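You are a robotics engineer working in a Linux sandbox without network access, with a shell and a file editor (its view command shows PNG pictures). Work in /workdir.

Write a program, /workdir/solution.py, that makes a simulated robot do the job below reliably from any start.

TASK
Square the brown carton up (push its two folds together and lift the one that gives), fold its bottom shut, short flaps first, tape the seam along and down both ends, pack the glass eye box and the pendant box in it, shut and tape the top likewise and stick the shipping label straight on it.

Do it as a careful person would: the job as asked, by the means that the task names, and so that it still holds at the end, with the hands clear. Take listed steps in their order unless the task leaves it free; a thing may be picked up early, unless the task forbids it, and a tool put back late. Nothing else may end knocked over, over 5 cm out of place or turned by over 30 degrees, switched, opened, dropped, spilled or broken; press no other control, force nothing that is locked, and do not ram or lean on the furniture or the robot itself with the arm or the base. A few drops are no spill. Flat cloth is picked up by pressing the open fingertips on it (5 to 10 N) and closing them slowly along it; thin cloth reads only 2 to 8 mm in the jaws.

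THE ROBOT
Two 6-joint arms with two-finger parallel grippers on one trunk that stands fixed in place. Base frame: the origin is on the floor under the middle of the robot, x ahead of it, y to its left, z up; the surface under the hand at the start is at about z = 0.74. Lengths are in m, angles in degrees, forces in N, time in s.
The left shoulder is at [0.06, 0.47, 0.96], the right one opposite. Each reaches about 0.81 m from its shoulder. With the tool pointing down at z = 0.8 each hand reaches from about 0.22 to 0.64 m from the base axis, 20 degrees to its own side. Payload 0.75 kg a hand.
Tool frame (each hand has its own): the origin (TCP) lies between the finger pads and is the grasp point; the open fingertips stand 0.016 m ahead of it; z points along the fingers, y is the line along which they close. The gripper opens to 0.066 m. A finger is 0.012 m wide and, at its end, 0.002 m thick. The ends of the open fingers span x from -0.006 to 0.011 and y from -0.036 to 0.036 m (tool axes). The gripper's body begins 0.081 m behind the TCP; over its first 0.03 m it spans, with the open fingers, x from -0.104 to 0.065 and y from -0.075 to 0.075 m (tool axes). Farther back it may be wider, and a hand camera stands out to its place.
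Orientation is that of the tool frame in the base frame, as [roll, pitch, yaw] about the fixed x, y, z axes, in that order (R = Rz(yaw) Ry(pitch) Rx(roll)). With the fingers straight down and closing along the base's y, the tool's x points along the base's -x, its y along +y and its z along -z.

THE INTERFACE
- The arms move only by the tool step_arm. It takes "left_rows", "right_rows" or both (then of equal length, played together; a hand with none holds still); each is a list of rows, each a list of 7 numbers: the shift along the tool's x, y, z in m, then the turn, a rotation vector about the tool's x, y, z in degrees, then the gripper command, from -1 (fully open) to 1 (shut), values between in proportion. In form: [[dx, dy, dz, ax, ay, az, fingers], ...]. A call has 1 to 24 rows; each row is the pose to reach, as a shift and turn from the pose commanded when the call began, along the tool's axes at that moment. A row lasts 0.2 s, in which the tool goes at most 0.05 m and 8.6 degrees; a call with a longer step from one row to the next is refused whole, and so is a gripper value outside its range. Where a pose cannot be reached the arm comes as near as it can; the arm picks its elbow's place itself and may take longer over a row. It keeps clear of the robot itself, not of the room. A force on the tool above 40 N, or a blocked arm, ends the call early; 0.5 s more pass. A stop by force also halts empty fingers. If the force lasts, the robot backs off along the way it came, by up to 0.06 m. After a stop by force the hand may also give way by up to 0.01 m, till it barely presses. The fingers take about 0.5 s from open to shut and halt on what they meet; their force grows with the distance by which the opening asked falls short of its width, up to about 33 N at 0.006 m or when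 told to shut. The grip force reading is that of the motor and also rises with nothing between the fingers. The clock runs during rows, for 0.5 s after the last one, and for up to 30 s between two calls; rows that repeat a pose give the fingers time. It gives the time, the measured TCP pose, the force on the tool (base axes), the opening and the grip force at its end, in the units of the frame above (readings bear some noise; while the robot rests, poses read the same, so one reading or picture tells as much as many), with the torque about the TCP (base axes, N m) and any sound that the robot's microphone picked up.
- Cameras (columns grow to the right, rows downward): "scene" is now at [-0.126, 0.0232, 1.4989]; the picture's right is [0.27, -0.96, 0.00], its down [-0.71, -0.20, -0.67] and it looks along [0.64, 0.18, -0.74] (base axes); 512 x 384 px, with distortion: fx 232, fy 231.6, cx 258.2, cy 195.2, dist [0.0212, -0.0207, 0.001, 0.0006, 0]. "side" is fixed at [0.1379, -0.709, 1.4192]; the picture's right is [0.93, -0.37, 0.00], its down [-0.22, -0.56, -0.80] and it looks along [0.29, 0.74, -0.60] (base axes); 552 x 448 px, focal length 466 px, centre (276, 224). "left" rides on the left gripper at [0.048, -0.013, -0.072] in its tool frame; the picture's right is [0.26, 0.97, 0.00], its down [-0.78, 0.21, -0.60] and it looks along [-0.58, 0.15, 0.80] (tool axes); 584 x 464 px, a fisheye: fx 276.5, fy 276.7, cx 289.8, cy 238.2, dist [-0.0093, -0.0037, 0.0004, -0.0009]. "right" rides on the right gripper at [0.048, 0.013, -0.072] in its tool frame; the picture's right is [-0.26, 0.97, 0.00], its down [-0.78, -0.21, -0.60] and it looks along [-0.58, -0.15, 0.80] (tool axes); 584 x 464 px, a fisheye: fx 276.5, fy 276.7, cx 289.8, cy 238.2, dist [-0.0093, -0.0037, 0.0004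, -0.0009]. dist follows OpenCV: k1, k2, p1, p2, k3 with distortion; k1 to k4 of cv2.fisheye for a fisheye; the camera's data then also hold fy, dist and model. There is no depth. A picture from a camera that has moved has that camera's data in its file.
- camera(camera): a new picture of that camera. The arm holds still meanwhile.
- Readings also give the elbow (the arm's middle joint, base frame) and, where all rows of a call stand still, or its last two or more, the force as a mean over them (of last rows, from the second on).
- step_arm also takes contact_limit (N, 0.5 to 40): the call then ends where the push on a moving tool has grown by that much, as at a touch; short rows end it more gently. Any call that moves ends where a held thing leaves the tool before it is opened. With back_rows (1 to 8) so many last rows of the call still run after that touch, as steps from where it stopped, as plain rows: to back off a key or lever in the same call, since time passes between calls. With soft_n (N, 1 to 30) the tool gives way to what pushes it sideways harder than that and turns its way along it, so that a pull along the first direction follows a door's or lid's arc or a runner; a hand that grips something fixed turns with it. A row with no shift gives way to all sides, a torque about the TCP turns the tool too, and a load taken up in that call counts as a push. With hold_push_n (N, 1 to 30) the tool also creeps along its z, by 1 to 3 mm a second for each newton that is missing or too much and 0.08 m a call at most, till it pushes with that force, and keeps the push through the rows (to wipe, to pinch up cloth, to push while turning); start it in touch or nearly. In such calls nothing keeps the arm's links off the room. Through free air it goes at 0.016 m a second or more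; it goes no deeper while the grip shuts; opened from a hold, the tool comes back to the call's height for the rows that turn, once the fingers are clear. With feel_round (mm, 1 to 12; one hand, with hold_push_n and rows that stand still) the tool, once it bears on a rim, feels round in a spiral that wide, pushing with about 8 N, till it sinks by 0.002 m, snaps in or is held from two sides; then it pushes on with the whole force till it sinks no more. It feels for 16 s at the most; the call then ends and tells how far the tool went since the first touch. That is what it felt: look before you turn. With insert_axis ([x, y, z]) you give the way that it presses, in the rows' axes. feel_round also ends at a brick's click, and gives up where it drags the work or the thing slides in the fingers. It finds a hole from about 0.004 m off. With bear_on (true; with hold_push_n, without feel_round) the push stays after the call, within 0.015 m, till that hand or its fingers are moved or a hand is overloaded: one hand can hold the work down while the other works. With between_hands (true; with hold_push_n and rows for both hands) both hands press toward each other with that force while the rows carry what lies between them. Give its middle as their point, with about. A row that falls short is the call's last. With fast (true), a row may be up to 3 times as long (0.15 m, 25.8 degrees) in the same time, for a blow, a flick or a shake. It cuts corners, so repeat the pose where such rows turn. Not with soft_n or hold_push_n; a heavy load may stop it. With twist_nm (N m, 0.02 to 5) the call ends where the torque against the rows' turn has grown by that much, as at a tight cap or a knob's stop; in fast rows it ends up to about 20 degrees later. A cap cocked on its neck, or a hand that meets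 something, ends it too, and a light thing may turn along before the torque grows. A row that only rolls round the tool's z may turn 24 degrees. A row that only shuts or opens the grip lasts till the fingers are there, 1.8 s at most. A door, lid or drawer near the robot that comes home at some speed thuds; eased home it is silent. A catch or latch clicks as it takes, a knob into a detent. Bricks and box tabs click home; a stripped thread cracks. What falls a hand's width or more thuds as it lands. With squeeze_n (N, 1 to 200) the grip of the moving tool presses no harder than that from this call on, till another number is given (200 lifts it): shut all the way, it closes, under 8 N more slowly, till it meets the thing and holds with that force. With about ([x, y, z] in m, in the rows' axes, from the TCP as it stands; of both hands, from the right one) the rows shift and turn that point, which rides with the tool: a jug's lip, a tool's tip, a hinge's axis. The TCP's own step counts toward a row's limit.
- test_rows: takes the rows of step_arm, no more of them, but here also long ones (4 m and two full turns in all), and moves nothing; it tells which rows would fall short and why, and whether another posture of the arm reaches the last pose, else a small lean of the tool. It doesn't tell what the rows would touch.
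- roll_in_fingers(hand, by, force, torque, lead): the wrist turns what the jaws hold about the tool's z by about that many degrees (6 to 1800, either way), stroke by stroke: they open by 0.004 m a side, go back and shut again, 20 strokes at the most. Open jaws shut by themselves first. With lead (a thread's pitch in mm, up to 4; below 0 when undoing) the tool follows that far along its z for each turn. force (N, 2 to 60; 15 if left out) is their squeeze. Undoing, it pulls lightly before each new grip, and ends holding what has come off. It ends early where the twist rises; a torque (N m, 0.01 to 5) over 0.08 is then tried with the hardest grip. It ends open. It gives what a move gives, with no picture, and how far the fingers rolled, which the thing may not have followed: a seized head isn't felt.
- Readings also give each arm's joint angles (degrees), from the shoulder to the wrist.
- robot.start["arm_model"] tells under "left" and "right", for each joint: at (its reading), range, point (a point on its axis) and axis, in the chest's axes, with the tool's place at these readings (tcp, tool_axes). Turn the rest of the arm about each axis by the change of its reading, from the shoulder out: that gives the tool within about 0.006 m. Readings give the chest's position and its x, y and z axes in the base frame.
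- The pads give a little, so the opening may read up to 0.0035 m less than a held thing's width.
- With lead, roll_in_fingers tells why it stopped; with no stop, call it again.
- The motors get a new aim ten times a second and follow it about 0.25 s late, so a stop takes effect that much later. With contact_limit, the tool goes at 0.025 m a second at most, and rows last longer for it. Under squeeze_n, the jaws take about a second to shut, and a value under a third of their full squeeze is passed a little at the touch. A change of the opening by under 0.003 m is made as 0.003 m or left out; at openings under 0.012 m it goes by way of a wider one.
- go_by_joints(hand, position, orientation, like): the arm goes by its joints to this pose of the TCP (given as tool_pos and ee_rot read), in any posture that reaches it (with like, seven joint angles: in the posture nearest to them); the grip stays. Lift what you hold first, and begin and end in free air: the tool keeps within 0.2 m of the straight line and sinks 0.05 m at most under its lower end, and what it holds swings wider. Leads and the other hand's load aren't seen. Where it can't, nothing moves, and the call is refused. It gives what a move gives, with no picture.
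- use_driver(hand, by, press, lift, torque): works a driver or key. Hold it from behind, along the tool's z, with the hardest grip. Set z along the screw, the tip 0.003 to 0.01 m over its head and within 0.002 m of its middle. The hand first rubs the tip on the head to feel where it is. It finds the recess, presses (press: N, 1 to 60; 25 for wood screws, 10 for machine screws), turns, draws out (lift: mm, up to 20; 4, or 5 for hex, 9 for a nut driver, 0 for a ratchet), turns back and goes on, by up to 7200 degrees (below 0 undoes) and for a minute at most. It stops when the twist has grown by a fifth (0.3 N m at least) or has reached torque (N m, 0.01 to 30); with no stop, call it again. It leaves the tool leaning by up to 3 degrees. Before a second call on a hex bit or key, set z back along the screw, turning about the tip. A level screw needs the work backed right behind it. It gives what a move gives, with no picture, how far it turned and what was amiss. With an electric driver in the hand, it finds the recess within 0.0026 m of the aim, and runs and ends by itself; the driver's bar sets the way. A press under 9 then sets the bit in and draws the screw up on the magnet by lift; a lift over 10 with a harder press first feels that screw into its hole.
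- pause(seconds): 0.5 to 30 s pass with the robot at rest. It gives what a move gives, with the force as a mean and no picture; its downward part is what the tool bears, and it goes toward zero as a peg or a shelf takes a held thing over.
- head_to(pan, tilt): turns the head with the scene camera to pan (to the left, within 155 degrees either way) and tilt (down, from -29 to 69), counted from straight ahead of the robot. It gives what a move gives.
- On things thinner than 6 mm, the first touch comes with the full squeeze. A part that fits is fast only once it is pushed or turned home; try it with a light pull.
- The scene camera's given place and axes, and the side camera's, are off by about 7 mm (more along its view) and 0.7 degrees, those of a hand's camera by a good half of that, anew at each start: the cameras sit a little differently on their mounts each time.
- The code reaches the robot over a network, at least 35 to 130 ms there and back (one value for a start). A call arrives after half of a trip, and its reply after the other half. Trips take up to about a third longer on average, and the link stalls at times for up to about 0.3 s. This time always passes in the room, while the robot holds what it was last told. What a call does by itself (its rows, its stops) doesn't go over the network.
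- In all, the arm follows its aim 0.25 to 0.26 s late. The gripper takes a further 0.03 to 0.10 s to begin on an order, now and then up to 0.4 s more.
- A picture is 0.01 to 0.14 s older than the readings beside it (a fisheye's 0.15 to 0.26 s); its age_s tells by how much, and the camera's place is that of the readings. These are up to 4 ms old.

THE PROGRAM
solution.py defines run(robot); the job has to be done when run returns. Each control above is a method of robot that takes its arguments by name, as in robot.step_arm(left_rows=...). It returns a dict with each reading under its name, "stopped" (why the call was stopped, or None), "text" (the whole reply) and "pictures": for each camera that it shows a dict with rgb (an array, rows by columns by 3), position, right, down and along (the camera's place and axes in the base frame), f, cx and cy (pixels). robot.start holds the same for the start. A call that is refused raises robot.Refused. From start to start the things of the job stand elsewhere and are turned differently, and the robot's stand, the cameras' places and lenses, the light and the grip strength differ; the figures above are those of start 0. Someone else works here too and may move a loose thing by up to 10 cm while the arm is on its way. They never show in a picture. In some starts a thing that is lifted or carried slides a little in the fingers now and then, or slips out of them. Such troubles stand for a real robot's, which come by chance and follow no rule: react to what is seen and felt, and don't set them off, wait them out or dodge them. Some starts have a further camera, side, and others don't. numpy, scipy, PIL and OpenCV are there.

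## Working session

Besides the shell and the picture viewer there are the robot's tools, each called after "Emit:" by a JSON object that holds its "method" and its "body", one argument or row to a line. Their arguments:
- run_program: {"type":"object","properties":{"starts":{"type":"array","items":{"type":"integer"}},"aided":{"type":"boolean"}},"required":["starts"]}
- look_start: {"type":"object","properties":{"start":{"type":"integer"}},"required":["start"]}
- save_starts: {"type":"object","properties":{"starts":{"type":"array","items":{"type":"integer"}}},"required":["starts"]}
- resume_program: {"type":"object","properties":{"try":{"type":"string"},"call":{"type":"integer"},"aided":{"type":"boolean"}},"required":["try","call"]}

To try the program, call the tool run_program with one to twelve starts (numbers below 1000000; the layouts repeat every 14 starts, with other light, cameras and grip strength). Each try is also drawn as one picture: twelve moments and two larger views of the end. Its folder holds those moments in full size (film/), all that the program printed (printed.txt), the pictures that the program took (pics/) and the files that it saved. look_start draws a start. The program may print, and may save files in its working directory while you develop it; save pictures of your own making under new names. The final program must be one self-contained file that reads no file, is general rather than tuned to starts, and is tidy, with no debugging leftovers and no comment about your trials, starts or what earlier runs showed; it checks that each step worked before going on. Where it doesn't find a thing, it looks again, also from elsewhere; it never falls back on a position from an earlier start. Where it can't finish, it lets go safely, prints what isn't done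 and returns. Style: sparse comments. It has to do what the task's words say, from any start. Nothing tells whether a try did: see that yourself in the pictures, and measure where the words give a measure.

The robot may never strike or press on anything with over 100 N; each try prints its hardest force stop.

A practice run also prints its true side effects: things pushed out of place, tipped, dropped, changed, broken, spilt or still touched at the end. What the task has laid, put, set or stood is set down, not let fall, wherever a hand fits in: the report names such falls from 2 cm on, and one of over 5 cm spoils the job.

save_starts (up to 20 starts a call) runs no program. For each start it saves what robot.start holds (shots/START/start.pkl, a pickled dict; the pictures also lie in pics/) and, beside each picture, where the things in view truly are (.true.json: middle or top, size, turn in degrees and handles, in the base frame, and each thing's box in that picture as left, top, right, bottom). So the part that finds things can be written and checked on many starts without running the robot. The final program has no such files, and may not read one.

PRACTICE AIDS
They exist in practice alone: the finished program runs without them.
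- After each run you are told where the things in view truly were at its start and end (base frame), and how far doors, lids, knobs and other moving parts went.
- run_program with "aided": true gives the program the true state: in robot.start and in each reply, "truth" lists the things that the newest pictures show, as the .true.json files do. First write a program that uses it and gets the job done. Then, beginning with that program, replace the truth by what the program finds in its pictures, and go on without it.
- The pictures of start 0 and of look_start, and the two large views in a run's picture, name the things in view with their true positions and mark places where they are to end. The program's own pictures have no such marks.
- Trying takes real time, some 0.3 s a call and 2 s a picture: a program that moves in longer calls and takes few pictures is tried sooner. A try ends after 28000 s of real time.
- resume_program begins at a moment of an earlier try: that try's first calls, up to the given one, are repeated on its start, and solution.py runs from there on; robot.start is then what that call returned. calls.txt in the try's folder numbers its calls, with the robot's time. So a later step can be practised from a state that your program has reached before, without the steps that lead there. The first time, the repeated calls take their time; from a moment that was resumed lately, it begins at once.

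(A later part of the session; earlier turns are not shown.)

```bash
cd /workdir; cat src/a_geo.py src/b_rig.py
```

```text
"""Squares up a flat carton, shuts and tapes its bottom, packs it, shuts and tapes its top and labels it."""
from contextlib import suppress
from dataclasses import dataclass, field, replace

import cv2
import numpy as np
from scipy import ndimage
from scipy.optimize import least_squares
from scipy.spatial.transform import Rotation

X, Y, Z = np.eye(3)
SIDE = {'left': 1.0, 'right': -1.0}
TABLE = 0.74
OPEN, SHUT = -1.0, 1.0


class Trouble(Exception):
    """A step did not work."""


# ---------------------------------------------------------------- geometry

def unit(v):
    return np.asarray(v, float) / np.linalg.norm(v)


def turn(vector):
    return Rotation.from_rotvec(vector, degrees=True).as_matrix()


def rot(axis, angle):
    x, y, z = unit(axis)
    k = np.array([[0, -z, y], [z, 0, -x], [-y, x, 0]])
    return np.eye(3) + sin(angle) * k + (1 - cos(angle)) * k @ k


def rotvec(R):
    return Rotation.from_matrix(R).as_rotvec(degrees=True)


def sin(angle):
    return np.sin(np.radians(angle))


def cos(angle):
    return np.cos(np.radians(angle))


def heading(v):
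    return np.degrees(np.arctan2(v[1], v[0]))


def wrap(angle, period=360, around=0):
    return (angle - around + period / 2) % period - period / 2 + around


def mix(a, b, t):
    return np.asarray(a) * (1 - t) + np.asarray(b) * t


def frame(z, y):
    z = unit(z)
    y = unit(y - z * (y @ z))
    return np.c_[np.cross(y, z), y, z]


def tool(az, tilt, roll=0):
    """Fingers down, then swung by tilt toward the heading az."""
    return rot(Z, az) @ rot(Y, 180 - tilt) @ rot(Z, roll)


TIP = np.array([0.0025, 0, 0.016])


def by_tip(point, R, grip=None):
    return point - R @ TIP, R, grip


def jaws(width):
    return 1 - width / 0.033


# ---------------------------------------------------------------- the arms

LIMITS = np.array([[-175, 175], [-104, 70], [2, 178], [-175, 175], [-105, 126], [-175, 175.0]])
UPPER_ARM, FOREARM, HAND, WRIST_REACH = np.array([0.05955, 0, 0.3]), 0.3, 0.1997, 0.599


def shoulder(hand):
    return np.array([0.06, 0.47 * SIDE[hand], 0.96])


def forward(hand, q):
    """Tool position and orientation, elbow and wrist at the joint angles q."""
    s = -SIDE[hand]
    upper = rot(Z, s * q[0]) @ rot(Y, q[1])
    fore = upper @ rot(Y, q[2])
    R = fore @ rot(Z, s * q[3]) @ rot(Y, q[4]) @ rot(Z, s * q[5])
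    elbow = shoulder(hand) + upper @ UPPER_ARM
    wrist = elbow + FOREARM * fore[:, 2]
    return wrist + HAND * R[:, 2], R, elbow, wrist


def inverse(hand, p, R, wrist_up=False):
    """Joint angles for a tool pose, or None out of reach."""
    s = -SIDE[hand]
    w = p - HAND * R[:, 2] - shoulder(hand)
    a, crank = np.linalg.norm(UPPER_ARM), np.arctan2(UPPER_ARM[0], UPPER_ARM[2])
    c = (w @ w - a * a - FOREARM ** 2) / (2 * a * FOREARM)
    if abs(c) > 1:
        return None
    bend = np.arccos(c)
    lift = np.arctan2(np.hypot(w[0], w[1]), w[2]) - np.arctan2(FOREARM * np.sin(bend), a + FOREARM * c) - crank
    az = np.arctan2(w[1], w[0])
    M = (rot(Z, np.degrees(az)) @ rot(Y, np.degrees(lift + bend + crank))).T @ R
    k = -1 if wrist_up else 1
    return np.degrees([s * az, lift, bend + crank, s * np.arctan2(k * M[1, 2], k * M[0, 2]),
                       k * np.arccos(np.clip(M[2, 2], -1, 1)), s * np.arctan2(k * M[2, 1], -k * M[2, 0])])


def lean_into_reach(hand, p, R, most=12):
    """Swings the tool a little toward the line from the shoulder where the wrist would be out of reach."""
    way = p - shoulder(hand)
    length = np.linalg.norm(way)
    allowed = np.arccos(np.clip((length ** 2 + HAND ** 2 - WRIST_REACH ** 2) / (2 * length * HAND), -1, 1))
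    excess = np.degrees(np.arccos(np.clip(way @ R[:, 2] / length, -1, 1)) - allowed)
    return R if excess <= 0 else rot(np.cross(R[:, 2], way), min(excess, most)) @ R


def joint_margin(q):
    return -99 if q is None else min((q - LIMITS[:, 0]).min(), (LIMITS[:, 1] - q).min(), abs(q[4]) - 2)


def box_points(low, high, gap):
    grid = [np.linspace(a, b, int(np.ceil((b - a) / gap)) + 1) for a, b in zip(low, high)]
    P = np.stack(np.meshgrid(*grid), -1).reshape(-1, 3)
    return P[(np.isclose(P, low) | np.isclose(P, high)).any(1)]


def box_distance(P, centre, R, size):
    d = np.abs((P - centre) @ R) - np.asarray(size) / 2
    return np.linalg.norm(np.maximum(d, 0), axis=-1) + np.minimum(d.max(-1), 0)


# Rail, motor, the two cameras and the wrist, in tool millimetres.
HAND_PARTS = [((-28, -75, -94), (25, 75, -67)), ((-38, -30, -132), (15, 30, -94)), ((-125, -25, -130), (-60, 25, -85)),
              ((40, -28, -88), (65, 28, -66)), ((-22, -22, -200), (22, 22, -132))]
HAND_BODY = np.vstack([box_points(low, high, 20) for low, high in HAND_PARTS]) / 1000


def hand_points(p, R, grip):
    fingers = [(x, side * (16.5 * (1 - grip) + y), 16 - 61 * t) for t in np.linspace(0, 1, 6) for side in (-1, 1)
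               for x in np.linspace(-3.5 - 23.5 * t, 8.5 + 21.5 * t, 3) for y in (0, 2 + 25 * t)]
    return p + np.vstack([HAND_BODY, np.array(fingers) / 1000]) @ R.T


class Arm:
    """One arm: its calibration, the pose aimed at and the command that stands for it."""

    def __init__(self, name):
        self.name = name
        self.cal = np.zeros(15)  # joint offsets, camera turn, camera shift and shoulder shift, in degrees and mm
        self.slack = np.zeros(6)
        self.grip = OPEN
        self.wrist_up = False
        self.sent_is_exact = False

    def read(self, reply):
        key = self.name + '_'
        self.q = np.delete(reply[key + 'joint angles'], 2)
        R = Rotation.from_euler('xyz', reply[key + 'ee_rot'], degrees=True).as_matrix()
        self.reading = np.array(reply[key + 'tool_pos']), R
        self.width = reply[key + 'width']
        self.force = np.array(reply[key + 'ft_force'])

    def true_pose(self):
        p, R = forward(self.name, self.q + self.cal[:6])[:2]
        p0, R0 = forward(self.name, self.q)[:2]
        return self.reading[0] + p - p0 + self.cal[12:] / 1000, R @ R0.T @ self.reading[1]

    def tip(self):
        p, R = self.true_pose()
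        return p + R @ TIP

    def aim_here(self):
        self.p, self.R = self.true_pose()
        self.sent, self.sent_is_exact = self.reading, False

    def joints(self, p, R):
        q = inverse(self.name, p - self.cal[12:] / 1000, R, self.wrist_up)
        return None if q is None else q - self.cal[:6]

    def pose(self, q):
        p, R = forward(self.name, q + self.cal[:6])[:2]
        return p + self.cal[12:] / 1000, R

    def commands(self, path):
        """Leads each pose by what the joints will lose to their weight and friction."""
        last, slack, out = self.joints(self.p, self.R), self.slack, []
        for p, R, grip in path:
            q = self.joints(p, R)
            if joint_margin(q) < 0:
                raise Trouble(f'the {self.name} hand cannot reach {np.round(p, 3)}')
            if last is not None:
                slack = np.clip(slack + (q - last) / 0.15, -1, 1)
            last = q
            tcp, _, elbow, wrist = forward(self.name, q)
            load = sum(w * np.hypot(*(a - shoulder(self.name))[:2]) for w, a in ((8.8, elbow), (8.8, wrist), (4.9, tcp)))
            lead = slack * [0.18, 0.23 + 0.06 * load, 0.52, 0.27, 0.27, 0.2] - [0, 0.15 + 0.1 * load, 0.5, 0, 0, 0]
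            out.append((*forward(self.name, q + lead)[:2], grip, slack))
        return out

    def give(self, p, force):
        """How far past p the hand must be sent to push there with this force."""
        around = np.cross(Z, p - shoulder(self.name))
        return around * (around @ force) / 125 + force / 2500

    def complete(self, p=None, R=None, grip=None):
        p = self.p if p is None else np.array(p, float)
        R = lean_into_reach(self.name, p - self.cal[12:] / 1000, self.R if R is None else R)
        return p, R, self.grip if grip is None else grip


class Rig:
    """Moves the arms in true base coordinates."""

    def __init__(self, robot):
        self.robot = robot
        self.arms = {name: Arm(name) for name in SIDE}
        self.left, self.right = self.arms['left'], self.arms['right']
        self.heard = ''
        self.take(robot.start)
        for arm in self.arms.values():
            arm.aim_here()

    def take(self, reply):
        for arm in self.arms.values():
            arm.read(reply)
        self.heard += ' '.join(line for line in reply['text'].split('\n') if line.startswith('heard'))
        return reply

    def pause(self, seconds):
        self.take(self.robot.pause(seconds=seconds))

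    def by_joints(self, arm, command, like):
        angles = Rotation.from_matrix(command[1]).as_euler('xyz', degrees=True)
        self.take(self.robot.go_by_joints(hand=arm.name, position=list(command[0]), orientation=list(angles),
                                          like=list(np.insert(like, 2, 0))))
        arm.sent, arm.sent_is_exact = command, True

    def resync(self, hand):
        """After a stop the command is known only roughly; a move by joints sets it anew."""
        arm = self.arms[hand]
        if not arm.sent_is_exact:
            with suppress(self.robot.Refused):
                self.by_joints(arm, arm.sent, arm.q)

    def bend_wrist(self, hand, up):
        """Takes the wrist through its straight pose, which only a move by joints can do."""
        arm = self.arms[hand]
        if arm.wrist_up != up:
            q = np.array([25, -15, 115, 0, 16 if up else -16, 0.0])
            self.travel(**{hand: arm.pose(q)})
            q[4] *= -1
            self.by_joints(arm, forward(hand, q)[:2], q)
            arm.wrist_up, (arm.p, arm.R) = up, arm.pose(q)

    def play(self, paths, **options):
        """Runs lists of (position, orientation, grip), one for each hand that moves."""
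        count = max(map(len, paths.values()))
        paths = {h: [self.arms[h].complete(*pose) for pose in path + path[-1:] * (count - len(path))]
                 for h, path in paths.items()}
        plans = {h: self.arms[h].commands(path) for h, path in paths.items()}
        self.heard = ''
        for first in range(0, count, 24):
            last, rows = min(first + 24, count), {}
            for h, plan in plans.items():
                p0, R0 = self.arms[h].sent
                rows[h + '_rows'] = [[*(R0.T @ (p - p0)), *rotvec(R0.T @ R), float(g)] for p, R, g, _ in plan[first:last]]
            why = self.take(self.robot.step_arm(**rows, **options))['stopped']
            for h, plan in plans.items():
                arm = self.arms[h]
                arm.p, arm.R, arm.grip = paths[h][last - 1]
                arm.sent, arm.slack = plan[last - 1][:2], plan[last - 1][3]
                if why:
                    arm.aim_here()
            if why:
                raise Trouble(why)

    def line(self, step=0.032, swing=6, hold=0, options=None, **targets):
        """Straight moves of one or both hands; parts of a target that are None stay as they are."""
        ends = {h: self.arms[h].complete(*target) for h, target in targets.items()}
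        turns = {h: rotvec(R @ self.arms[h].R.T) for h, (_, R, _) in ends.items()}
        count = 1 + int(max(max(np.linalg.norm(ends[h][0] - self.arms[h].p) / step, np.linalg.norm(turns[h]) / swing)
                            for h in ends))
        times = [*np.arange(1, count + 1) / count, *[1] * hold]
        self.play({h: [(mix(self.arms[h].p, p, t), turn(turns[h] * t) @ self.arms[h].R, grip) for t in times]
                   for h, (p, _, grip) in ends.items()}, **(options or {}))

    def move(self, hand, pose, step=0.032, swing=6, hold=0, **options):
        self.line(step, swing, hold, options, **{hand: pose})

    def shift(self, hand, by, **more):
        self.move(hand, (self.arms[hand].p + by,), **more)

    def grip(self, hold=3, **grips):
        self.line(hold=hold, **{hand: (None, None, grip) for hand, grip in grips.items()})

    def follow(self, hand, path):
        self.move(hand, path[0])
        self.play({hand: path[1:]})

    def settle(self, hand, pose, within=0.002, **more):
        """Moves there and then takes up what error is left."""
        self.move(hand, pose, **more)
        for _ in range(3):
            error = pose[0] - self.arms[hand].true_pose()[0]
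            if np.linalg.norm(error) < within:
                break
            self.shift(hand, 0.8 * error)

    def touch_down(self, hand, within=0.024):
        """Lowers the hand in small steps till it no longer follows; returns the tool's height."""
        arm = self.arms[hand]
        for _ in range(int(within / 0.003)):
            before = arm.tip()[2]
            self.shift(hand, -0.003 * Z)
            if before - arm.tip()[2] < 0.0012 and arm.true_pose()[0][2] - arm.p[2] > 0.002:
                return arm.true_pose()[0][2]
        raise Trouble(f'the {hand} hand found nothing to touch')

    def press(self, hand, pose, depth=0.009):
        """Goes down onto a surface and sinks the aim this far below it, about a newton a millimetre."""
        arm = self.arms[hand]
        self.move(hand, pose, step=0.01)
        for _ in range(2):
            missing = depth - (arm.true_pose()[0][2] - arm.p[2])
            if abs(missing) > 0.0015:
                self.shift(hand, -missing * Z)

    def travel(self, **targets):
        """Long moves through free air, with the joints turning evenly."""
        ways, count = {}, 1
        for h, target in targets.items():
            self.resync(h)
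            arm = self.arms[h]
            p, R, grip = arm.complete(*target)
            start, end = arm.joints(arm.p, arm.R), arm.joints(p, R)
            if joint_margin(end) < 0:
                raise Trouble(f'the {h} hand cannot reach {np.round(p, 3)}')
            ways[h] = arm.q if start is None else start, end, grip
            poses = [arm.pose(mix(*ways[h][:2], t)) for t in np.linspace(0, 1, 11)]
            for a, b in zip(poses, poses[1:]):
                rows = max(np.linalg.norm(a[0] - b[0]) / 0.035, np.linalg.norm(rotvec(a[1].T @ b[1])) / 6.5)
                count = max(count, 1 + int(10 * rows), 1 + int(np.abs(end - ways[h][0]).max() / 9))
        self.play({h: [(*self.arms[h].pose(mix(start, end, i / count)), grip) for i in range(1, count + 1)]
                   for h, (start, end, grip) in ways.items()})
```

```bash
cd /workdir; cat src/c_things.py src/z_dev.py src/mk.py src/sub.py src/x1.py; cat lg
```

```text
# ---------------------------------------------------------------- the things

HALF_LONG, HALF_WIDE, WALL, CARD, FLAP = 0.1068, 0.0938, 0.086, 0.0035, 0.094
FLAPS = 'LRFK'  # the short flaps at -u and +u, the long ones at -v and +v


@dataclass
class Carton:
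    """Own axes: u along the seam, v across it, w toward the end being worked on.

    That end faces up at pitch 0 and the robot at pitch 90. The walls meet at `shear` degrees.
    """
    centre: np.ndarray
    az: float
    pitch: float = 0.0
    shear: float = 90.0
    flaps: dict = field(default_factory=lambda: dict.fromkeys(FLAPS, 0.0))
    far_end_shut: bool = False

    @property
    def R(self):
        return rot(Z, self.az) @ rot(X, self.pitch)

    def at(self, u, v, w):
        """A point measured from the middle of the rim."""
        return self.centre + self.R @ [u, v, w + WALL / 2]

    def hinge(self, name, angle):
        """Middle of a flap's crease and the directions up the flap, to its inner side and along the crease."""
        slant = np.array([cos(self.shear), sin(self.shear), 0])
        sign = -1 if name in 'LF' else 1
        if name in 'LR':
            middle, crease, outward = sign * HALF_LONG * X - 0.004 * Z, slant, sign * np.cross(slant, Z)
        else:
            middle, crease, outward = sign * HALF_WIDE * slant, X, sign * Y
        up, inner = Z * cos(angle) - outward * sin(angle), -outward * cos(angle) - Z * sin(angle)
        return self.at(*middle), self.R @ up, self.R @ inner, self.R @ crease

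    def pinch(self, name, angle, aside, lean, grip, back=0.0, radius=0.074):
        """Jaws round a short flap, aside from its middle and leaning along its edge."""
        hinge, up, _, crease = self.hinge(name, angle)
        R = frame(crease * sin(lean) - up * cos(lean), np.cross(up, crease))
        return hinge + up * radius + crease * aside - back * R[:, 2], R, grip

    def push(self, name, angle, radius, aside, R, grip=SHUT, off=0.003):
        """Fingertip on the outer face of a flap."""
        hinge, up, inner, crease = self.hinge(name, angle)
        return by_tip(hinge + up * radius + crease * aside - inner * off, R, grip)

    def with_flaps(self, **angles):
        return replace(self, flaps={**self.flaps, **angles})

    def with_shear(self, shear):
        """The same carton lying on the same wall."""
        move = HALF_WIDE * np.array([cos(shear) - cos(self.shear), sin(shear) - sin(self.shear), 0])
        return replace(self, centre=self.centre + self.R @ move, shear=shear)

    def placed(self, xy, az):
        return replace(self, centre=np.array([xy[0], xy[1], self.centre[2]]), az=az)

    def panels(self):
        """Walls and flaps as (centre, axes, size)."""
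        out = []
        for name in FLAPS:
            short = name in 'LR'
            length = 2 * (HALF_WIDE if short else HALF_LONG)
            hinge, up, inner, crease = self.hinge(name, 0)
            middle = hinge - up * ((hinge - self.centre) @ up)
            out.append((middle, np.c_[up, inner, crease], (WALL, CARD, length + CARD)))
            for mirror, angle in ((np.eye(3), self.flaps[name]), (np.eye(3) - 2 * np.outer(up, up), 90 * self.far_end_shut)):
                hinge, *axes = self.hinge(name, angle)
                axes = np.column_stack(axes)
                out.append((middle + mirror @ (hinge + axes[:, 0] * FLAP / 2 - middle), mirror @ axes,
                            (FLAP, CARD, length - 0.009)))
        return out


@dataclass
class Block:
    """Something that stands on the table."""
    xy: np.ndarray
    yaw: float
    size: tuple

    def at(self, x, y, z):
        return np.array([*self.xy, TABLE]) + rot(Z, self.yaw) @ [x, y, z]

    def panels(self):
        return [(self.at(0, 0, self.size[2] / 2), rot(Z, self.yaw), self.size)]


class Gun(Block):
    def panels(self):
        handle = self.at(-0.092, -0.014, 0.029), rot(Z, self.yaw), (0.122, 0.024, 0.04)
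        head = self.at(0.115, -0.03, 0.029), rot(Z, self.yaw), (0.077, 0.065, 0.058)
        return [handle, head] + [(self.at(0.034, 0.008, 0.029), rot(Z, a), (0.108, 0.045, 0.058)) for a in (0, 45, 90, 135)]


class Feeder(Block):
    """Placed by the label, which sticks out over its near edge."""

    def panels(self):
        return [(self.at(0.026, 0, 0.0375), rot(Z, self.yaw), (0.118, 0.12, 0.075)),
                (self.at(0, 0, 0.074), rot(Z, self.yaw), (*self.size[:2], 0.002))]


LABEL = (0.114, 0.092, 0.075)
BOXES = {'pendant box': (0.13, 0.052, 0.04), 'glass eye box': (0.11, 0.055, 0.05)}
GUN = (0.307, 0.125, 0.058)
GUN_GRIP = (-0.06, -0.014, 0.025)
# Once lifted, the gun swings in the jaws till its handle rests on the hand.
ROLLER_IN_HAND, GUN_IN_HAND = np.array([-0.1613, -0.0381, 0.1233]), tool(0, 38).T
ROLLER = 0.011


# ================= dev harness
import pickle, traceback, os
np.set_printoptions(precision=3, suppress=True, linewidth=170)
LOG = open('log.txt', 'w')
def log(*a): print(*a, file=LOG, flush=True)
class Proxy:
    def __init__(s, robot, n=0, T=None):
        s.r = robot; s.n = n; s.T = dict(T or {}); s.start = s.o = robot.start; s.Refused = robot.Refused; s.upd(s.o); s.dry = type(robot).__name__ == 'Fake'
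    def upd(s, o):
        s.o = o
        for t in o.get('truth', []): s.T[t['name']] = t
    def __getattr__(s, k):
        f = getattr(s.r, k)
        def g(**kw):
            s.n += 1; o = f(**kw); s.upd(o); return o
        return g
_play = Rig.play
def play(s, paths, **kw):
    try: return _play(s, paths, **kw)
    finally:
      if s.robot.n>=CFG.get('quiet',0):
        line = f"{s.robot.n} {s.robot.o.get('clock',0):.0f}s"
        for h in paths:
            a = s.arms[h]; p, R = a.true_pose(); i = lambda v: ','.join(str(int(round(x))) for x in v)
            line += f" {h[0]}({i(a.p*1000)}) e{i((p-a.p)*1000)} r{np.linalg.norm(rotvec(R@a.R.T)):.0f} F{i(a.force)} w{a.width*1000:.1f}"
        why = s.robot.o.get('stopped')
        log(line, s.heard.replace('heard:', '#')[:60], why[:110] if why else '')
Rig.play = play
def true_carton(T, guess):
    g = lambda n: T['brown carton ' + n]
    L, Rr = np.array(g('left wall')['centre']), np.array(g('right wall')['centre'])
    c = replace(guess, centre=(L + Rr) / 2, az=wrap(heading(Rr - L), 180, guess.az))
    swapped = abs(wrap(c.az - heading(Rr - L))) > 90
    end = 'top' if guess.far_end_shut else 'bottom'
    names = dict(L='left', R='right', F='back' if guess.far_end_shut else 'front', K='front' if guess.far_end_shut else 'back')
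    if swapped: names = dict(L=names['R'], R=names['L'], F=names['K'], K=names['F'])
    c.flaps = {k: g(f'{v} {end} flap')['now'] for k, v in names.items()}
    c.shear = g('left wall')['now']
    return c
def true_block(T, n):
    if n == 'label feeder':
        t = T['shipping label']; return Feeder(np.array(t['centre'][:2]), t['yaw'] + 90, LABEL)
    return (Gun if 'gun' in n else Block)(np.array(T[n]['centre'][:2]), T[n]['yaw'], tuple(T[n]['size']))
def show(c): return f"({c.centre[0]*1000:.0f},{c.centre[1]*1000:.0f},{c.centre[2]*1000:.0f}) az{c.az:.1f} sh{c.shear:.1f} " + ' '.join(f'{k}{v:.0f}' for k, v in c.flaps.items())
class TrueEyes:
    def __init__(s, rig): s.rig = rig; s.r = rig.robot
    def snap(s, cam='scene', *info):
        o = s.r.camera(camera=cam)
        if info[:1] == ('p',) and not s.r.dry: t = s.r.T; log('  PEEK', s.r.n, t['brown carton']['centre'], t['brown carton']['yaw'], t['brown carton']['tilt'], 'sh', t['brown carton left wall']['now'])
        if not s.r.dry: pickle.dump((o['pictures'][cam], dict(s.r.T), info, {h: (a.q, a.cal, a.reading, a.width) for h, a in s.rig.arms.items()}), open(f'see{s.r.n:03d}.pkl', 'wb'))
    def survey(s):
        s.snap(); T = s.r.T; c = T['brown carton']
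        carton = Carton(np.array([*c['centre'][:2], TABLE + CARD / 2]), c['yaw'], 90, 0).with_shear(2)
        if 'red tape gun' not in T: s.snap('right')
        return carton, {'gun': true_block(T, 'red tape gun'), 'feeder': true_block(T, 'label feeder'), **{n: true_block(T, n) for n in BOXES}}
    def carton(s, guess):
        s.snap('scene', vars(guess))
        if s.r.dry: return guess
        c = true_carton(s.r.T, guess); log('  SEE', s.r.n, show(c), 'foot', np.round(np.array(s.r.T['brown carton']['centre']) * 1000), 'tilt', s.r.T['brown carton']['tilt'])
        if abs(c.shear - guess.shear) > 25 or abs(wrap(s.r.T['brown carton']['tilt'] - 90 + guess.pitch, 180)) > 25: raise Trouble('DEV: carton off')
        if guess.shear == 90 and guess.pitch == 0: c.shear = 90
        if guess.pitch == 0: c.centre[2] = guess.centre[2]
        return c
    def gun(s, guess):
        s.snap('right'); return true_block(s.r.T, 'red tape gun')
    def box(s, name, guess):
        s.snap('left'); b = true_block(s.r.T, name); b.yaw = wrap(b.yaw, 180, guess.yaw); return b
if CFG.get('truth', True): Eyes = TrueEyes
_touch = Rig.touch_down
def touch(s, hand, **k):
    if not s.robot.dry: return _touch(s, hand, **k)
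    s.shift(hand, -0.008 * Z); return s.arms[hand].p[2]
Rig.touch_down = touch
def state(job):
    plain = lambda x: x and (type(x).__name__, vars(x))
    return dict(n=job.rig.robot.n, T=job.rig.robot.T, arms={h: vars(a) for h, a in job.rig.arms.items()}, carton=plain(job.carton), things={k: plain(v) for k, v in job.things.items()},
                more={k: v for k, v in vars(job).items() if k not in ('rig', 'eyes', 'carton', 'things')}, eyes={k: v for k, v in vars(job.eyes).items() if k not in ('rig', 'r', 'robot')})
def run(robot):
    st = pickle.load(open('/workdir/runs/' + CFG['state'], 'rb')) if CFG.get('state') else None
    r = Proxy(robot, *((st['n'], st['T']) if st else ())); job = Job(r); first = CFG.get('first', 0)
    if st:
        mk = lambda x: x and globals()[x[0]](**x[1])
        for h, a in job.rig.arms.items(): vars(a).update(st['arms'][h])
        job.carton = mk(st['carton']); job.things = {k: mk(v) for k, v in st['things'].items()}; vars(job).update(st['more']); vars(job.eyes).update(st['eyes']); first = CFG.get('first', st['step'])
    elif not r.dry and CFG.get('truth', True):
        cal = pickle.load(open('/workdir/dev/cal.pkl', 'rb'))[CFG['start']]
        for h, a in job.rig.arms.items(): a.cal = cal[h]; a.aim_here()
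    if r.dry: robot.job = job
    try:
        steps = job.steps()
        for i in range(first, min(len(steps), CFG.get('last', 99) + 1)):
            log('STEP', i, steps[i][1].__name__)
            if r.dry: robot.step = f'{i}:{steps[i][1].__name__}'
            steps[i][1]()
            pickle.dump(dict(state(job), step=i + 1), open(f'after{i}.pkl', 'wb')); log('SAVED', f'after{i}', 'call', r.n)
        if 'extra' in globals(): extra(job)
    except Exception as e:
        where = [f'{f.name}:{f.lineno}' for f in traceback.extract_tb(e.__traceback__)][1:]
        log('ERROR', repr(e)[:200], *where)
        if r.dry: print('ERROR', robot.step, repr(e)[:200], *where)
def gun_log(job, tag='', cam='scene'):
    r = job.rig.robot; job.eyes.snap(cam, 'gun')
    if r.dry: return
    c = true_carton(r.T, job.carton); g = r.T['red tape gun']; a = job.rig.right; p, R = a.true_pose()
    loc = lambda x: c.R.T @ (np.array(x) - c.at(0, 0, 0)) * 1000
    C, H = loc(g['centre']), loc(g['handles'][0]); d = H - C
    dip = np.degrees(np.arctan2(d[2], d[0])) - 10.3
    x, y = np.array([-cos(dip), 0, -sin(dip)]), np.array([sin(dip), 0, -cos(dip)])
    true = C + 142.5 * x - 51.5 * y; true[1] = C[1] - d[1] * 1.5
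    G = c.R.T @ R @ GUN_IN_HAND; model = loc(p + R @ ROLLER_IN_HAND); cmd = loc(a.p + a.R @ ROLLER_IN_HAND)
    i = lambda v: ','.join(str(int(round(t))) for t in v)
    log(f"  GUN {r.n} {tag} true {i(true)} dip{dip:.0f} tilt{g['tilt']} | model {i(model)} dip{-np.degrees(np.arcsin(G[2,0])):.0f} | cmd {i(cmd)} | dq", np.round(a.q - a.joints(a.p, a.R), 1), f"F{i(c.R.T@a.force)} w{a.width*1000:.1f} c{i(c.centre*1000)} az{c.az:.0f} F{c.flaps['F']:.0f} K{c.flaps['K']:.0f}", job.rig.heard[:30])
    return true / 1000
#!/usr/bin/env python3
# mk.py key=value ... : dev build into solution.py (start=, state=run/afterN.pkl, first=, last=, extra=file, truth=0, dry=0,1,..)
import sys,os,glob
cfg={}
for a in sys.argv[1:]:
    k,v=a.split('='); cfg[k]=int(v) if v.lstrip('-').isdigit() else v
src=''.join(open(f).read() for f in sorted(glob.glob('/workdir/src/[a-g]_*.py')))
src+=f'\nCFG={cfg!r}\n'+open('/workdir/src/z_dev.py').read()
if 'extra' in cfg: src+=open('/workdir/src/'+cfg['extra']).read()
open(cfg.get('out','/workdir/solution.py'),'w').write(src)
if 'dry' in cfg:
    for s in (range(14) if cfg['dry']=='all' else str(cfg['dry']).split(',')): os.system(f"python3 /workdir/src/dry.py {s} {cfg.get('out','/workdir/solution.py')}")
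def sub(f,a,b,n=1):
    f='/workdir/src/'+f; s=open(f).read(); assert s.count(a)>=1,(f,a); open(f,'w').write(s.replace(a,b) if n==0 else s.replace(a,b,n))
def between(f,a,b,new):
    f='/workdir/src/'+f; s=open(f).read(); i=s.index(a); j=s.index(b,i); open(f,'w').write(s[:i]+new+s[j:])
def extra(job):
    rig=job.rig; wall=HALF_LONG+CARD/2+ROLLER; rig.robot.n=198; a=rig.right
    p,R,_=job.roller(wall-0.03,0.043,15); a.p,a.R=p,R; a.sent=a.commands([(p,R,SHUT)])[0][:2]
    for pose in ((wall+0.03,0.043,15),(wall+0.05,0.06,45),(wall+0.03,0.09,70)):
        rig.move('right',job.roller(*pose),step=0.012,swing=2.5); gun_log(job,'','scene'); job.eyes.snap('side')
#!/bin/bash
# lg [pattern] : newest run's log
d=${RUN:-$(ls -dt /workdir/runs/*/ | head -1)}; echo $d; grep -E "${1:-.}" $d/log.txt | cut -c1-${W:-150} | tail -${N:-200}
```

```bash
cd /workdir; cat src/e_job.py
```

```text
# ---------------------------------------------------------------- the job

PARK = {h: (np.array([0.30, 0.33 * s, 1.05]), tool(-35 * s, 10), OPEN) for h, s in SIDE.items()}
FOLD_SPOT, FOLD_AZ = (0.39, -0.08), -88
TAPE_SPOT, TAPE_AZ = (0.385, -0.075), -45
FLIP_SPOT = (0.41, -0.075)
PACK_SPOT = (0.37, -0.06)
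AJAR = jaws(0.052)


def both(poses):
    """Turns a list of poses for both hands into a list for each hand."""
    return {hand: [pose[hand] for pose in poses] for hand in SIDE}


class Job:
    def __init__(self, robot):
        self.rig = Rig(robot)
        self.eyes = Eyes(self.rig)
        self.carton = None
        self.things = {}

    def look(self, **flaps):
        self.carton = self.eyes.carton(self.carton.with_flaps(**flaps))
        return self.carton

    def rise(self, *hands, height=1.02):
        arms = [self.rig.arms[h] for h in hands]
        self.rig.line(**{a.name: ([a.p[0], a.p[1] + 0.03 * SIDE[a.name], max(a.p[2], height)],) for a in arms})

    def park(self, *hands):
        for hand in hands:
            self.rig.bend_wrist(hand, up=False)
        self.rig.travel(**{hand: PARK[hand] for hand in hands})

    def room(self, hand, poses, carton, skip=None):
        """The least gap between the hand and the things at these poses; negative if out of reach."""
        arm = self.rig.arms[hand]
        if min(joint_margin(arm.joints(*pose[:2])) for pose in poses) < 5:
            return -1
        points = np.vstack([hand_points(*pose) for pose in poses])
        panels = [panel for name, thing in self.things.items() if name != skip for panel in thing.panels()]
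        gaps = [box_distance(points, *panel).min() for panel in panels]
        body = np.vstack([pose[0] + HAND_BODY @ pose[1].T for pose in poses])
        return min(gaps + [box_distance(body, *panel).min() for panel in carton.panels()])

    def survey(self):
        self.park(*SIDE)
        self.carton, self.things = self.eyes.survey()

    # ------------------------------------------------------------ squaring up and turning over

    def square_up(self, push=15):
        rig, carton = self.rig, self.carton
        Q, foot = rot(Z, carton.az), carton.with_shear(0).centre
        foot[2] = TABLE

        ground = dict.fromkeys(SIDE, 0.0)

        def left(u, z, push=0.0, tilt=8):
            p = foot + Q @ [u, -0.008, z + ground['left']]
            return by_tip(p + rig.left.give(p, push * Q[:, 0]), Q @ tool(0, tilt), SHUT)

        def right(u, z, push=0.0):
            """One finger against the edge of the fold and the other just above the upper wall."""
            p, R = foot + Q @ [u, -0.008, z + ground['right']], Q @ rot(Z, 30) @ rot(X, 17) @ tool(180, 0)
            return p + rig.right.give(p, -push * Q[:, 0]) - R @ [-0.0035, 0.033, 0.016], R, OPEN

        def opened(angle):
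            """Both hands on the folds, the carton moving to the right so that the left hand can lean out of its way."""
            along, force = np.interp(angle, (25, 65), (0, 0.09)), np.interp(angle, (18, 40, 60), (push, 5, 3))
            tilt = np.interp(angle, (30, 90), (8, 56))
            return dict(left=left(along - 0.1125, np.interp(tilt, (8, 45, 56), (0.002, 0.008, 0.016)), force, tilt),
                        right=right(along + 0.107 + 0.184 * cos(angle) + 0.004 * sin(angle), 0.184 * sin(angle) - 0.0065, force))

        rig.travel(left=left(-0.125, 0.12), right=right(0.305, 0.12))
        rig.line(left=left(-0.125, 0.025), right=right(0.305, 0.025))
        rig.line(step=0.008, left=left(-0.125, 0.008), right=right(0.305, 0.008))
        ground = {hand: rig.touch_down(hand) - pose(0, 0)[0][2] for hand, pose in (('left', left), ('right', right))}
        rig.line(step=0.008, left=left(-0.122, 0.002), right=right(0.303, 0.001))
        rig.line(step=0.004, left=left(-0.1125, 0.001), right=right(0.291, 0))
        rig.line(step=0.004, left=left(-0.1125, 0.001, 9), right=right(0.291, 0, 9))
        self.eyes.snap('scene', 'p')
        rig.move('right', right(0.29, 0.013, 9), step=0.003)
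        rig.line(step=0.003, hold=2, **opened(6))
        self.eyes.snap('scene', 'p')
        for a, b in ((7, 22), (22, 44), (44, 66), (66, 91)):
            rig.play(both([opened(angle) for angle in np.arange(a, b, 1.5)]))
            self.eyes.snap('scene', 'p')
        rig.touch_down('right')
        self.eyes.snap('scene', 'p')
        rig.shift('left', Q @ [-0.015, 0, 0], step=0.002)
        self.eyes.snap('scene', 'p')
        rig.shift('left', Q @ [-0.03, 0, 0.06])
        rig.shift('left', Q @ [-0.06, 0, 0.08])
        self.carton = replace(carton, centre=carton.centre + 0.09 * Q[:, 0]).with_shear(90)
        self.look()

    def near_flaps(self, carton, grip, bend=0, back=0.0):
        return {h: carton.pinch(name, -bend, 0.05, -18, grip, back, 0.07) for h, name in zip(SIDE, 'LR')}

    def take_near_flaps(self, *hands):
        rig, carton = self.rig, self.carton

        def poses(carton, grip, back=0.0):
            return {h: pose for h, pose in self.near_flaps(carton, grip, back=back).items() if h in hands}

        rig.travel(**poses(replace(carton, centre=carton.centre + 0.12 * Z), AJAR, 0.06))
        rig.line(**poses(carton, AJAR, 0.05))
        rig.line(step=0.01, **poses(carton, AJAR))
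        rig.grip(**dict.fromkeys(hands, SHUT))

    def set_creases(self):
        """Holds the carton folded past square for a while, so that it does not spring back flat."""
        rig = self.rig
        self.take_near_flaps('left')
        self.look()
        rig.shift('right', self.carton.R @ [0.05, 0.004, 0], step=0.006)
        rig.shift('right', self.carton.R @ [0.04, 0.09, 0])
        self.look()
        self.take_near_flaps('right')
        self.look()
        self.carton = carton = replace(self.carton.with_shear(90), centre=self.carton.with_shear(90).centre + 0.008 * Z)
        square = self.near_flaps(carton, SHUT)
        rig.line(step=0.004, **square)

        def folded(shear):
            inward = carton.R[:, 0] * HALF_LONG * (1 - sin(shear))
            return dict(left=(square['left'][0] + inward - 2 * HALF_LONG * cos(shear) * Z,), right=(square['right'][0] - inward,))

        way = [folded(shear) for shear in np.arange(90, 141, 5)]
        rig.play(both(way))
        self.eyes.snap('scene', 'p')
        rig.pause(12)
        rig.play(both(way[::-1]))
        self.look()

    def stand_up(self, spot, az):
        """Turns the end that the hands hold upward."""
        rig, carton = self.rig, self.carton
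        start, way = carton.centre[2], []
        below = WALL / 2 + (2 * CARD if carton.far_end_shut else FLAP)
        for t in np.linspace(0, 1, 5)[1:]:
            height = mix(start, TABLE + HALF_WIDE + 0.02, t)
            way.append(self.near_flaps(replace(carton, centre=np.array([*carton.centre[:2], height])), SHUT))
        for t in np.linspace(0, 1, 25)[1:]:
            pitch = 90 * (1 - t)
            height = TABLE + 0.02 + below * cos(pitch) + HALF_WIDE * sin(pitch)
            now = replace(carton, centre=np.array([*mix(carton.centre[:2], spot, t), height]), pitch=pitch,
                          az=mix(carton.az, az, t))
            way.append(self.near_flaps(now, SHUT, 42 * min(1, 1.5 * t)))
        rig.play(both(way))
        now.centre[2] = TABLE + below - 0.001
        rig.line(step=0.005, **self.near_flaps(now, SHUT, 42))
        rig.line(**self.near_flaps(now, SHUT, 24))
        rig.line(hold=2, **self.near_flaps(now, AJAR, 22))
        self.carton = now
        self.look(L=-21, R=-21)

    def flip(self):
        """Squeezes the end walls between the fingertips and lays the carton down, open end toward the robot."""
        rig, carton = self.rig, self.carton

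        def hands(carton, gap):
            return {h: by_tip(carton.at(-s * (HALF_LONG + CARD / 2 + gap), -0.045, -WALL / 2),
                              carton.R @ rot(X, 45) @ tool(90 - 90 * s, 90), OPEN) for h, s in SIDE.items()}

        for hand in SIDE:
            rig.bend_wrist(hand, up=True)
        rig.travel(**hands(replace(carton, centre=carton.centre + 0.12 * Z), 0.025))
        rig.line(**hands(carton, 0.02))
        rig.line(step=0.006, **hands(carton, -0.009))
        way = [hands(replace(carton, centre=carton.centre + 0.02 * t * Z), -0.009) for t in (0.25, 0.5, 0.75, 1)]
        for t in np.linspace(0, 1, 25)[1:]:
            height = TABLE + 0.02 + (WALL / 2 + FLAP) * cos(90 * t) + HALF_WIDE * sin(90 * t)
            now = replace(carton, centre=np.array([*mix(carton.centre[:2], FLIP_SPOT, t), height]), pitch=-90 * t)
            way.append(hands(now, -0.009))
        rig.play(both(way))
        now.centre[2] = TABLE + HALF_WIDE
        rig.line(step=0.005, **hands(now, -0.009))
        rig.line(step=0.008, **hands(now, 0.025))
        self.rise(*SIDE)
        self.park(*SIDE)
        self.carton = Carton(now.centre, now.az, 90, far_end_shut=True)
        self.look()

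    # ------------------------------------------------------------ folding

    def fold_short_flaps(self):
        rig, carton = self.rig, self.carton

        def hands(carton, left, right, grip, back=0.0):
            return dict(left=carton.pinch('L', left, 0.03, 0, grip, back), right=carton.pinch('R', right, 0.04, 36, grip, back))

        left, right = carton.flaps['L'], carton.flaps['R']
        if carton.far_end_shut:
            rig.travel(**hands(carton, left, right, AJAR, 0.06))
        rig.line(step=0.015, **hands(carton, left, right, AJAR))
        rig.grip(left=SHUT, right=SHUT)
        carton = carton.placed(FOLD_SPOT, FOLD_AZ)
        rig.line(step=0.01, **hands(replace(carton, centre=carton.centre + 0.003 * Z), -28, -22, SHUT))
        rig.line(**hands(replace(carton, centre=carton.centre - 0.002 * Z), -30, -22, SHUT))
        rig.play({'right': [hands(carton, -30, t, SHUT)['right'] for t in (*np.linspace(-22, 46, 14), *np.linspace(46, 22, 6))]})
        rig.grip(hold=2, right=AJAR)
        rig.shift('right', -0.06 * rig.right.R[:, 2])
        self.carton = carton
        carton = self.look(L=-30, R=20)

        def upright(angle):
            rest = (95 - angle) / 75
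            return carton.R @ rot(Y, 15 * rest) @ tool(-90, 1 + 12 * rest)

        rig.move('right', carton.push('R', 22, 0.19, 0.016, rig.right.R, AJAR, 0.04))
        rig.travel(right=carton.push('R', 22, 0.15, 0.016, upright(20), SHUT, 0.04))
        rig.follow('right', [carton.push('R', t, 0.07, 0.016, upright(t)) for t in np.linspace(0, 95, 14)])
        carton = self.look(R=92)
        rig.move('left', carton.pinch('L', -21, 0.03, 0, AJAR), hold=2)
        rig.shift('left', 0.02 * Y - 0.05 * rig.left.R[:, 2])
        R = carton.R @ tool(0, 48)
        rig.move('left', carton.push('L', -21, 0.13, 0.008, R, off=0.03))
        rig.follow('left', [carton.push('L', t, 0.075 - 0.025 * max(0, t / 95), 0.008, R) for t in np.linspace(-42, 95, 18)])
        carton = self.look(L=85)

        # The right hand spreads its fingers over both flaps.
        way = []
        for t in np.linspace(0, 1, 8):
            R = carton.R @ rot(Y, 7 * np.sqrt(abs(sin(180 * t)))) @ tool(-90, 1 + 11 * t)
            way.append(by_tip(carton.at(0.036, 0.016, -0.008) - R[:, 1] * 0.033 * t, R, 1 - 2 * t))
        rig.follow('right', way + way[-1:] * 2)
        rig.shift('left', carton.R @ [-0.04, 0, 0.03])
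        rig.shift('left', carton.R @ [-0.04, 0, 0.04])
        self.look(L=90, R=95)

    def crease(self, hand, name, pinch, angle):
        """Bends a flap in a pinch, which leaves the light carton where it is, and lets it go at rest."""
        rig, start = self.rig, self.carton.flaps[name]
        rig.travel(**{hand: pinch(start, AJAR, 0.05)})
        rig.move(hand, pinch(start, AJAR), step=0.012)
        rig.grip(**{hand: SHUT})
        way = (*np.arange(start, angle, 4.5), *[angle] * 4, *np.arange(angle, 0.55 * angle, -5))
        rig.play({hand: [pinch(t, SHUT) for t in way]})
        rig.move(hand, pinch(angle / 2, AJAR), hold=2)
        rig.move(hand, pinch(angle / 2, AJAR, 0.055))
        return self.look(**{name: angle / 2})

    def fold_long_flaps(self):
        rig, carton = self.rig, self.carton
        carton = self.crease('left', 'F', lambda t, grip, back=0.0: carton.pinch('F', t, -0.089, 70, grip, back, 0.07), 78)

        def near(angle):
            rest = (90 - angle) / 90
            return carton.R @ rot(X, 8 * rest) @ tool(0, 42 + 8 * rest)

        rig.travel(left=carton.push('F', 18, 0.075, -0.135, near(18), AJAR))
        rig.follow('left', [carton.push('F', t, 0.07, -0.075, near(t)) for t in np.linspace(18, 98, 14)])
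        carton = self.look(F=90)

        def far_pinch(angle, grip, back=0.0):
            p, R, _ = carton.pinch('K', angle, 0.076, -9, grip, back, 0.078)
            return p, R @ rot(Z, 180), grip

        rig.move('right', by_tip(carton.at(0.035, 0.016, 0.03), carton.R @ rot(Y, 12) @ tool(-90, 8), SHUT), step=0.015)
        rig.move('right', by_tip(carton.at(0.08, 0.02, 0.125), carton.R @ rot(Y, 25) @ tool(-110, 0)))
        carton = self.crease('right', 'K', far_pinch, 57)

        def far(angle):
            rest = (90 - angle) / 90
            return carton.R @ rot(X, -14 * rest) @ tool(180, 22 + 16 * rest)

        rig.move('right', carton.push('K', 8, 0.135, 0.075, far(8), AJAR))
        rig.follow('right', [carton.push('K', t, 0.075 - 0.012 * t / 90, 0.066, far(t)) for t in np.linspace(8, 97, 16)])
        carton = self.look(K=90)

        # The right hand spreads its fingers over the seam, and the left one takes its place.
        way = []
        for t in np.linspace(0, 1, 8):
            R = carton.R @ rot(X, -8 * np.sqrt(abs(sin(180 * t)))) @ tool(180, 22 + 13 * t)
            way.append(by_tip(carton.at(0.07, 0.033, -0.005) + R[:, 1] * 0.033 * t, R, 1 - 2 * t))
        rig.follow('right', way + way[-1:] * 2)
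        self.seat()

    # ------------------------------------------------------------ turning the shut carton

    def holder(self, height, tilt=5):
        """The open left hand astride the seam."""
        return by_tip(self.carton.at(-0.074, 0, height), self.carton.R @ tool(40, tilt), OPEN)

    def seat(self):
        rig = self.rig
        rig.move('left', (rig.left.true_pose()[0] + 0.018 * Z,))
        self.look()
        rig.move('left', self.holder(0.018))
        rig.press('left', self.holder(-0.004), 0.011)

    def on_wall(self, toward, aside, gap, lift=0.0):
        """Open fingers against the wall that lies behind the heading `toward`, in the carton's axes."""
        half = (HALF_WIDE if toward % 180 else HALF_LONG) + CARD / 2
        return by_tip(self.carton.at(*rot(Z, toward) @ [-half - gap, aside, lift - 0.022]), self.carton.R @ tool(toward, 28), OPEN)

    def drag(self, spot, az, force):
        """Takes the carton along between both hands."""
        rig, carton = self.rig, self.carton
        goal = carton.placed(spot, az)
        count = 1 + int(max(abs(az - carton.az) / 3.5, np.linalg.norm(goal.centre - carton.centre) / 0.008))
        way = []
        for t in [*np.arange(1, count + 1) / count, 1, 1]:
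            Q, poses = rot(Z, t * (az - carton.az)), {}
            for hand, arm in rig.arms.items():
                offset = Q @ (arm.p - carton.centre)
                p = mix(carton.centre, goal.centre, t) + offset
                motion = goal.centre - carton.centre + np.radians(az - carton.az) * np.cross(Z, offset)
                poses[hand] = p + arm.give(p, min(1, t * count / 3) * force * unit(motion)), Q @ arm.R
            way.append(poses)
        rig.play(both(way))
        self.carton = goal
        return self.look()

    def to_tape_spot(self):
        rig = self.rig
        rig.shift('right', self.carton.R @ [0.02, 0, 0.05])
        rig.travel(right=self.on_wall(90, -0.06, 0.025, 0.07))
        rig.move('right', self.on_wall(90, -0.06, 0.02))
        rig.move('right', self.on_wall(90, -0.06, 0), step=0.01)
        for _ in range(3):
            if self.drag(TAPE_SPOT, TAPE_AZ, 4).az > TAPE_AZ - 3:
                break
            rig.line(left=(rig.left.true_pose()[0] - 0.011 * Z,), right=self.on_wall(90, -0.06, 0))
        rig.line(left=(rig.left.true_pose()[0] - 0.011 * Z,), right=self.on_wall(90, -0.06, 0.02))
        rig.shift('right', 0.07 * Z)
        self.look()

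    def slide_to(self, spot, az):
        """Turns the taped carton in strokes, squeezed between the open hands."""
        rig = self.rig
        for _ in range(5):
            todo = az - self.carton.az
            if abs(todo) < 3 and np.linalg.norm(self.carton.centre[:2] - spot) < 0.012:
                break
            toward = 90 * round((-80 - np.clip(todo, -90, 90) / 2 - self.carton.az) / 90)
            stroke = np.clip(self.carton.az + toward + todo, -135, -30) - self.carton.az - toward

            def hands(gap, lift=0.0):
                return dict(left=self.on_wall(toward, 0, gap, lift), right=self.on_wall(toward + 180, 0, gap, lift))

            rig.travel(**hands(0.025, 0.06))
            rig.line(**hands(0.02))
            rig.line(step=0.008, **hands(-0.005))
            self.drag(spot, self.carton.az + stroke, 0)
            rig.line(step=0.012, **hands(0.02))
            rig.line(**hands(0.025, 0.06))
            self.look()
        self.carton.az = wrap(self.carton.az, 180, -70)

    def half_turn(self):
        self.slide_to(TAPE_SPOT, TAPE_AZ - 180)
        self.rise('right')
        self.park('right')
        self.rig.travel(left=self.holder(0.03))
        self.seat()

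    # ------------------------------------------------------------ taping

    def gun_grasp(self, gun, lift=0.0, grip=None):
        p = gun.at(*GUN_GRIP)
        tilts = [t for t in range(26, -1, -2) if all(
            (q := self.rig.right.joints(p + z * Z, tool(gun.yaw, t))) is not None and q[4] > 12 for z in (0, 0.1))]
        if not tilts:
            raise Trouble('the tape gun is out of reach')
        return p + lift * Z, tool(gun.yaw, tilts[0]), grip

    def take_gun(self):
        rig, gun = self.rig, self.things['gun']
        self.rise('right')
        rig.travel(right=self.gun_grasp(gun, 0.14, AJAR))
        gun = self.things['gun'] = self.eyes.gun(gun)
        rig.settle('right', self.gun_grasp(gun, 0.04))
        rig.settle('right', self.gun_grasp(gun), step=0.01)
        rig.grip(hold=4, right=SHUT)
        rig.shift('right', 0.04 * Z, step=0.008)
        rig.shift('right', [-0.03, 0, 0.24], step=0.025)
        self.check_gun()

    def check_gun(self):
        if self.rig.right.width < 0.012:
            raise Trouble('the tape gun slipped out of the hand')

    def put_gun_back(self):
        rig, gun = self.rig, self.things['gun']
        rig.travel(right=self.gun_grasp(gun, 0.28))
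        rig.move('right', self.gun_grasp(gun, 0.07))
        rig.settle('right', self.gun_grasp(gun), step=0.01)
        rig.grip(hold=2, right=AJAR)
        rig.shift('right', 0.14 * Z)

    def roller(self, u, w, dip):
        """The right hand's pose with the roller's axle at (u, w) over the seam and the gun dipping by `dip`."""
        R = self.carton.R @ rot(Y, 180 - dip) @ rot(X, 90) @ GUN_IN_HAND.T
        return self.carton.at(u, 0, w) - R @ ROLLER_IN_HAND, R, SHUT

    def roll(self, *corners, step=0.008):
        way = []
        for a, b in zip(corners, corners[1:]):
            count = 1 + int(max(np.hypot(a[0] - b[0], a[1] - b[1]) / step, abs(a[2] - b[2]) / 3.5))
            way += [self.roller(*mix(a, b, i / count)) for i in range(1, count + 1)]
        self.rig.play({'right': way})
        self.check_gun()

    def bring_gun(self):
        rig, wall = self.rig, HALF_LONG + CARD / 2 + ROLLER
        self.look()
        rig.travel(right=self.roller(wall + 0.05, 0.06, 25))
        rig.move('right', self.roller(wall + 0.02, -0.055, 20))
        rig.settle('right', self.roller(wall + 0.012, -0.055, 20))

    def lay_tape(self):
        """Rolls a strip up the right end wall and along the seam to past its middle."""
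        rig, wall = self.rig, HALF_LONG + CARD / 2 + ROLLER
        for depth in np.arange(0, 0.031, 0.004):
            rig.move('right', self.roller(wall - depth, -0.055, 20), step=0.004)
            if 'rip' in rig.heard:
                break
        u, top = wall - depth - 0.002, ROLLER + CARD / 2
        self.roll((u, -0.055, 20), (u, -0.005, 20))
        self.look()
        self.roll((u, -0.005, 20), (wall - 0.012, top, 25), (HALF_LONG - 0.004, top - 0.004, 40), (HALF_LONG - 0.008, top - 0.006, 70), step=0.004)
        self.look()
        rig.move('left', self.holder(-0.004, 45), step=0.015)
        self.roll((HALF_LONG - 0.008, top - 0.006, 70), (0.01, top - 0.006, 70))
        rig.shift('left', self.carton.R @ [-0.02, 0, 0.03])
        rig.shift('left', self.carton.R @ [-0.12, 0, 0.04])
        self.roll((0.01, top - 0.006, 70), (-0.03, top - 0.006, 70))
        self.roll((-0.03, top - 0.006, 70), (-0.03, 0.05, 70), (0.08, 0.06, 70), step=0.012)
        self.look()

    # ------------------------------------------------------------ packing

    def pack(self, name, slot, lean):
        rig, arm = self.rig, self.rig.left
        box = self.things[name]
        height = box.size[2] - 0.014

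        def grasp(box, flip, lift=0.0, grip=OPEN):
            return box.at(0, 0, height + lift), tool(box.yaw + flip, 14), grip

        flip = max((0, 180), key=lambda flip: self.room('left', [grasp(box, flip, z) for z in (0, 0.05, 0.1, 0.2)], self.carton, name))
        rig.travel(left=grasp(box, flip, 0.2))
        rig.move('left', grasp(box, flip, 0.06))
        box = self.eyes.box(name, box)
        rig.settle('left', grasp(box, flip, 0.035))
        rig.settle('left', grasp(box, flip), step=0.008)
        rig.move('left', (None, None, SHUT), hold=6, squeeze_n=12)
        rig.shift('left', 0.22 * Z, step=0.025)
        carton = self.look()

        def inside(lift, ahead=0.0):
            R = carton.R @ rot(Y, -lean) @ tool(90, 14)
            return carton.at(slot, ahead, height + lift - WALL + 0.027 * sin(lean)), R

        rig.travel(left=(carton.at(-0.04, -0.005, 0.16), carton.R @ tool(90, 14)))
        rig.move('left', inside(0.14, -0.005))
        rig.move('left', inside(0.02, -0.005), step=0.012)
        rig.move('left', inside(0, -0.005), step=0.005)
        self.look()
        rig.grip(left=OPEN)
        rig.move('left', inside(0.14, -0.005), step=0.015)
        rig.move('left', (carton.at(-0.08, 0, 0.16), carton.R @ tool(90, 14)), squeeze_n=200)
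        del self.things[name]
        self.look()

    def clear_of_flaps(self):
        self.rig.line(**{h: (arm.p - 0.06 * arm.R[:, 2] - 0.02 * X + 0.01 * SIDE[h] * Y,) for h, arm in self.rig.arms.items()})
        self.park(*SIDE)
        self.look()

    def steps(self):
        def shut_and_tape(end):
            piece = [self.take_gun, self.bring_gun, self.lay_tape, self.put_gun_back]
            return [(f'folding the {end} shut', step) for step in (self.fold_short_flaps, self.fold_long_flaps)] + [
                (f'taping the {end}', step) for step in (self.to_tape_spot, *piece, self.half_turn, *piece)]

        return [('squaring the carton up', self.survey),
                ('squaring the carton up', self.square_up),
                ('squaring the carton up', self.set_creases),
                ('folding the bottom shut', lambda: self.stand_up(FOLD_SPOT, FOLD_AZ)),
                *shut_and_tape('bottom'),
                ('packing the boxes', lambda: (self.slide_to(TAPE_SPOT, -90), self.park(*SIDE))),
                ('packing the boxes', self.flip),
                ('packing the boxes', lambda: (self.take_near_flaps(*SIDE), self.stand_up(PACK_SPOT, -90), self.clear_of_flaps())),
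                ('packing the boxes', lambda: self.pack('pendant box', 0.036, 14)),
                ('packing the boxes', lambda: self.pack('glass eye box', -0.036, 0)),
                *shut_and_tape('top')]
```

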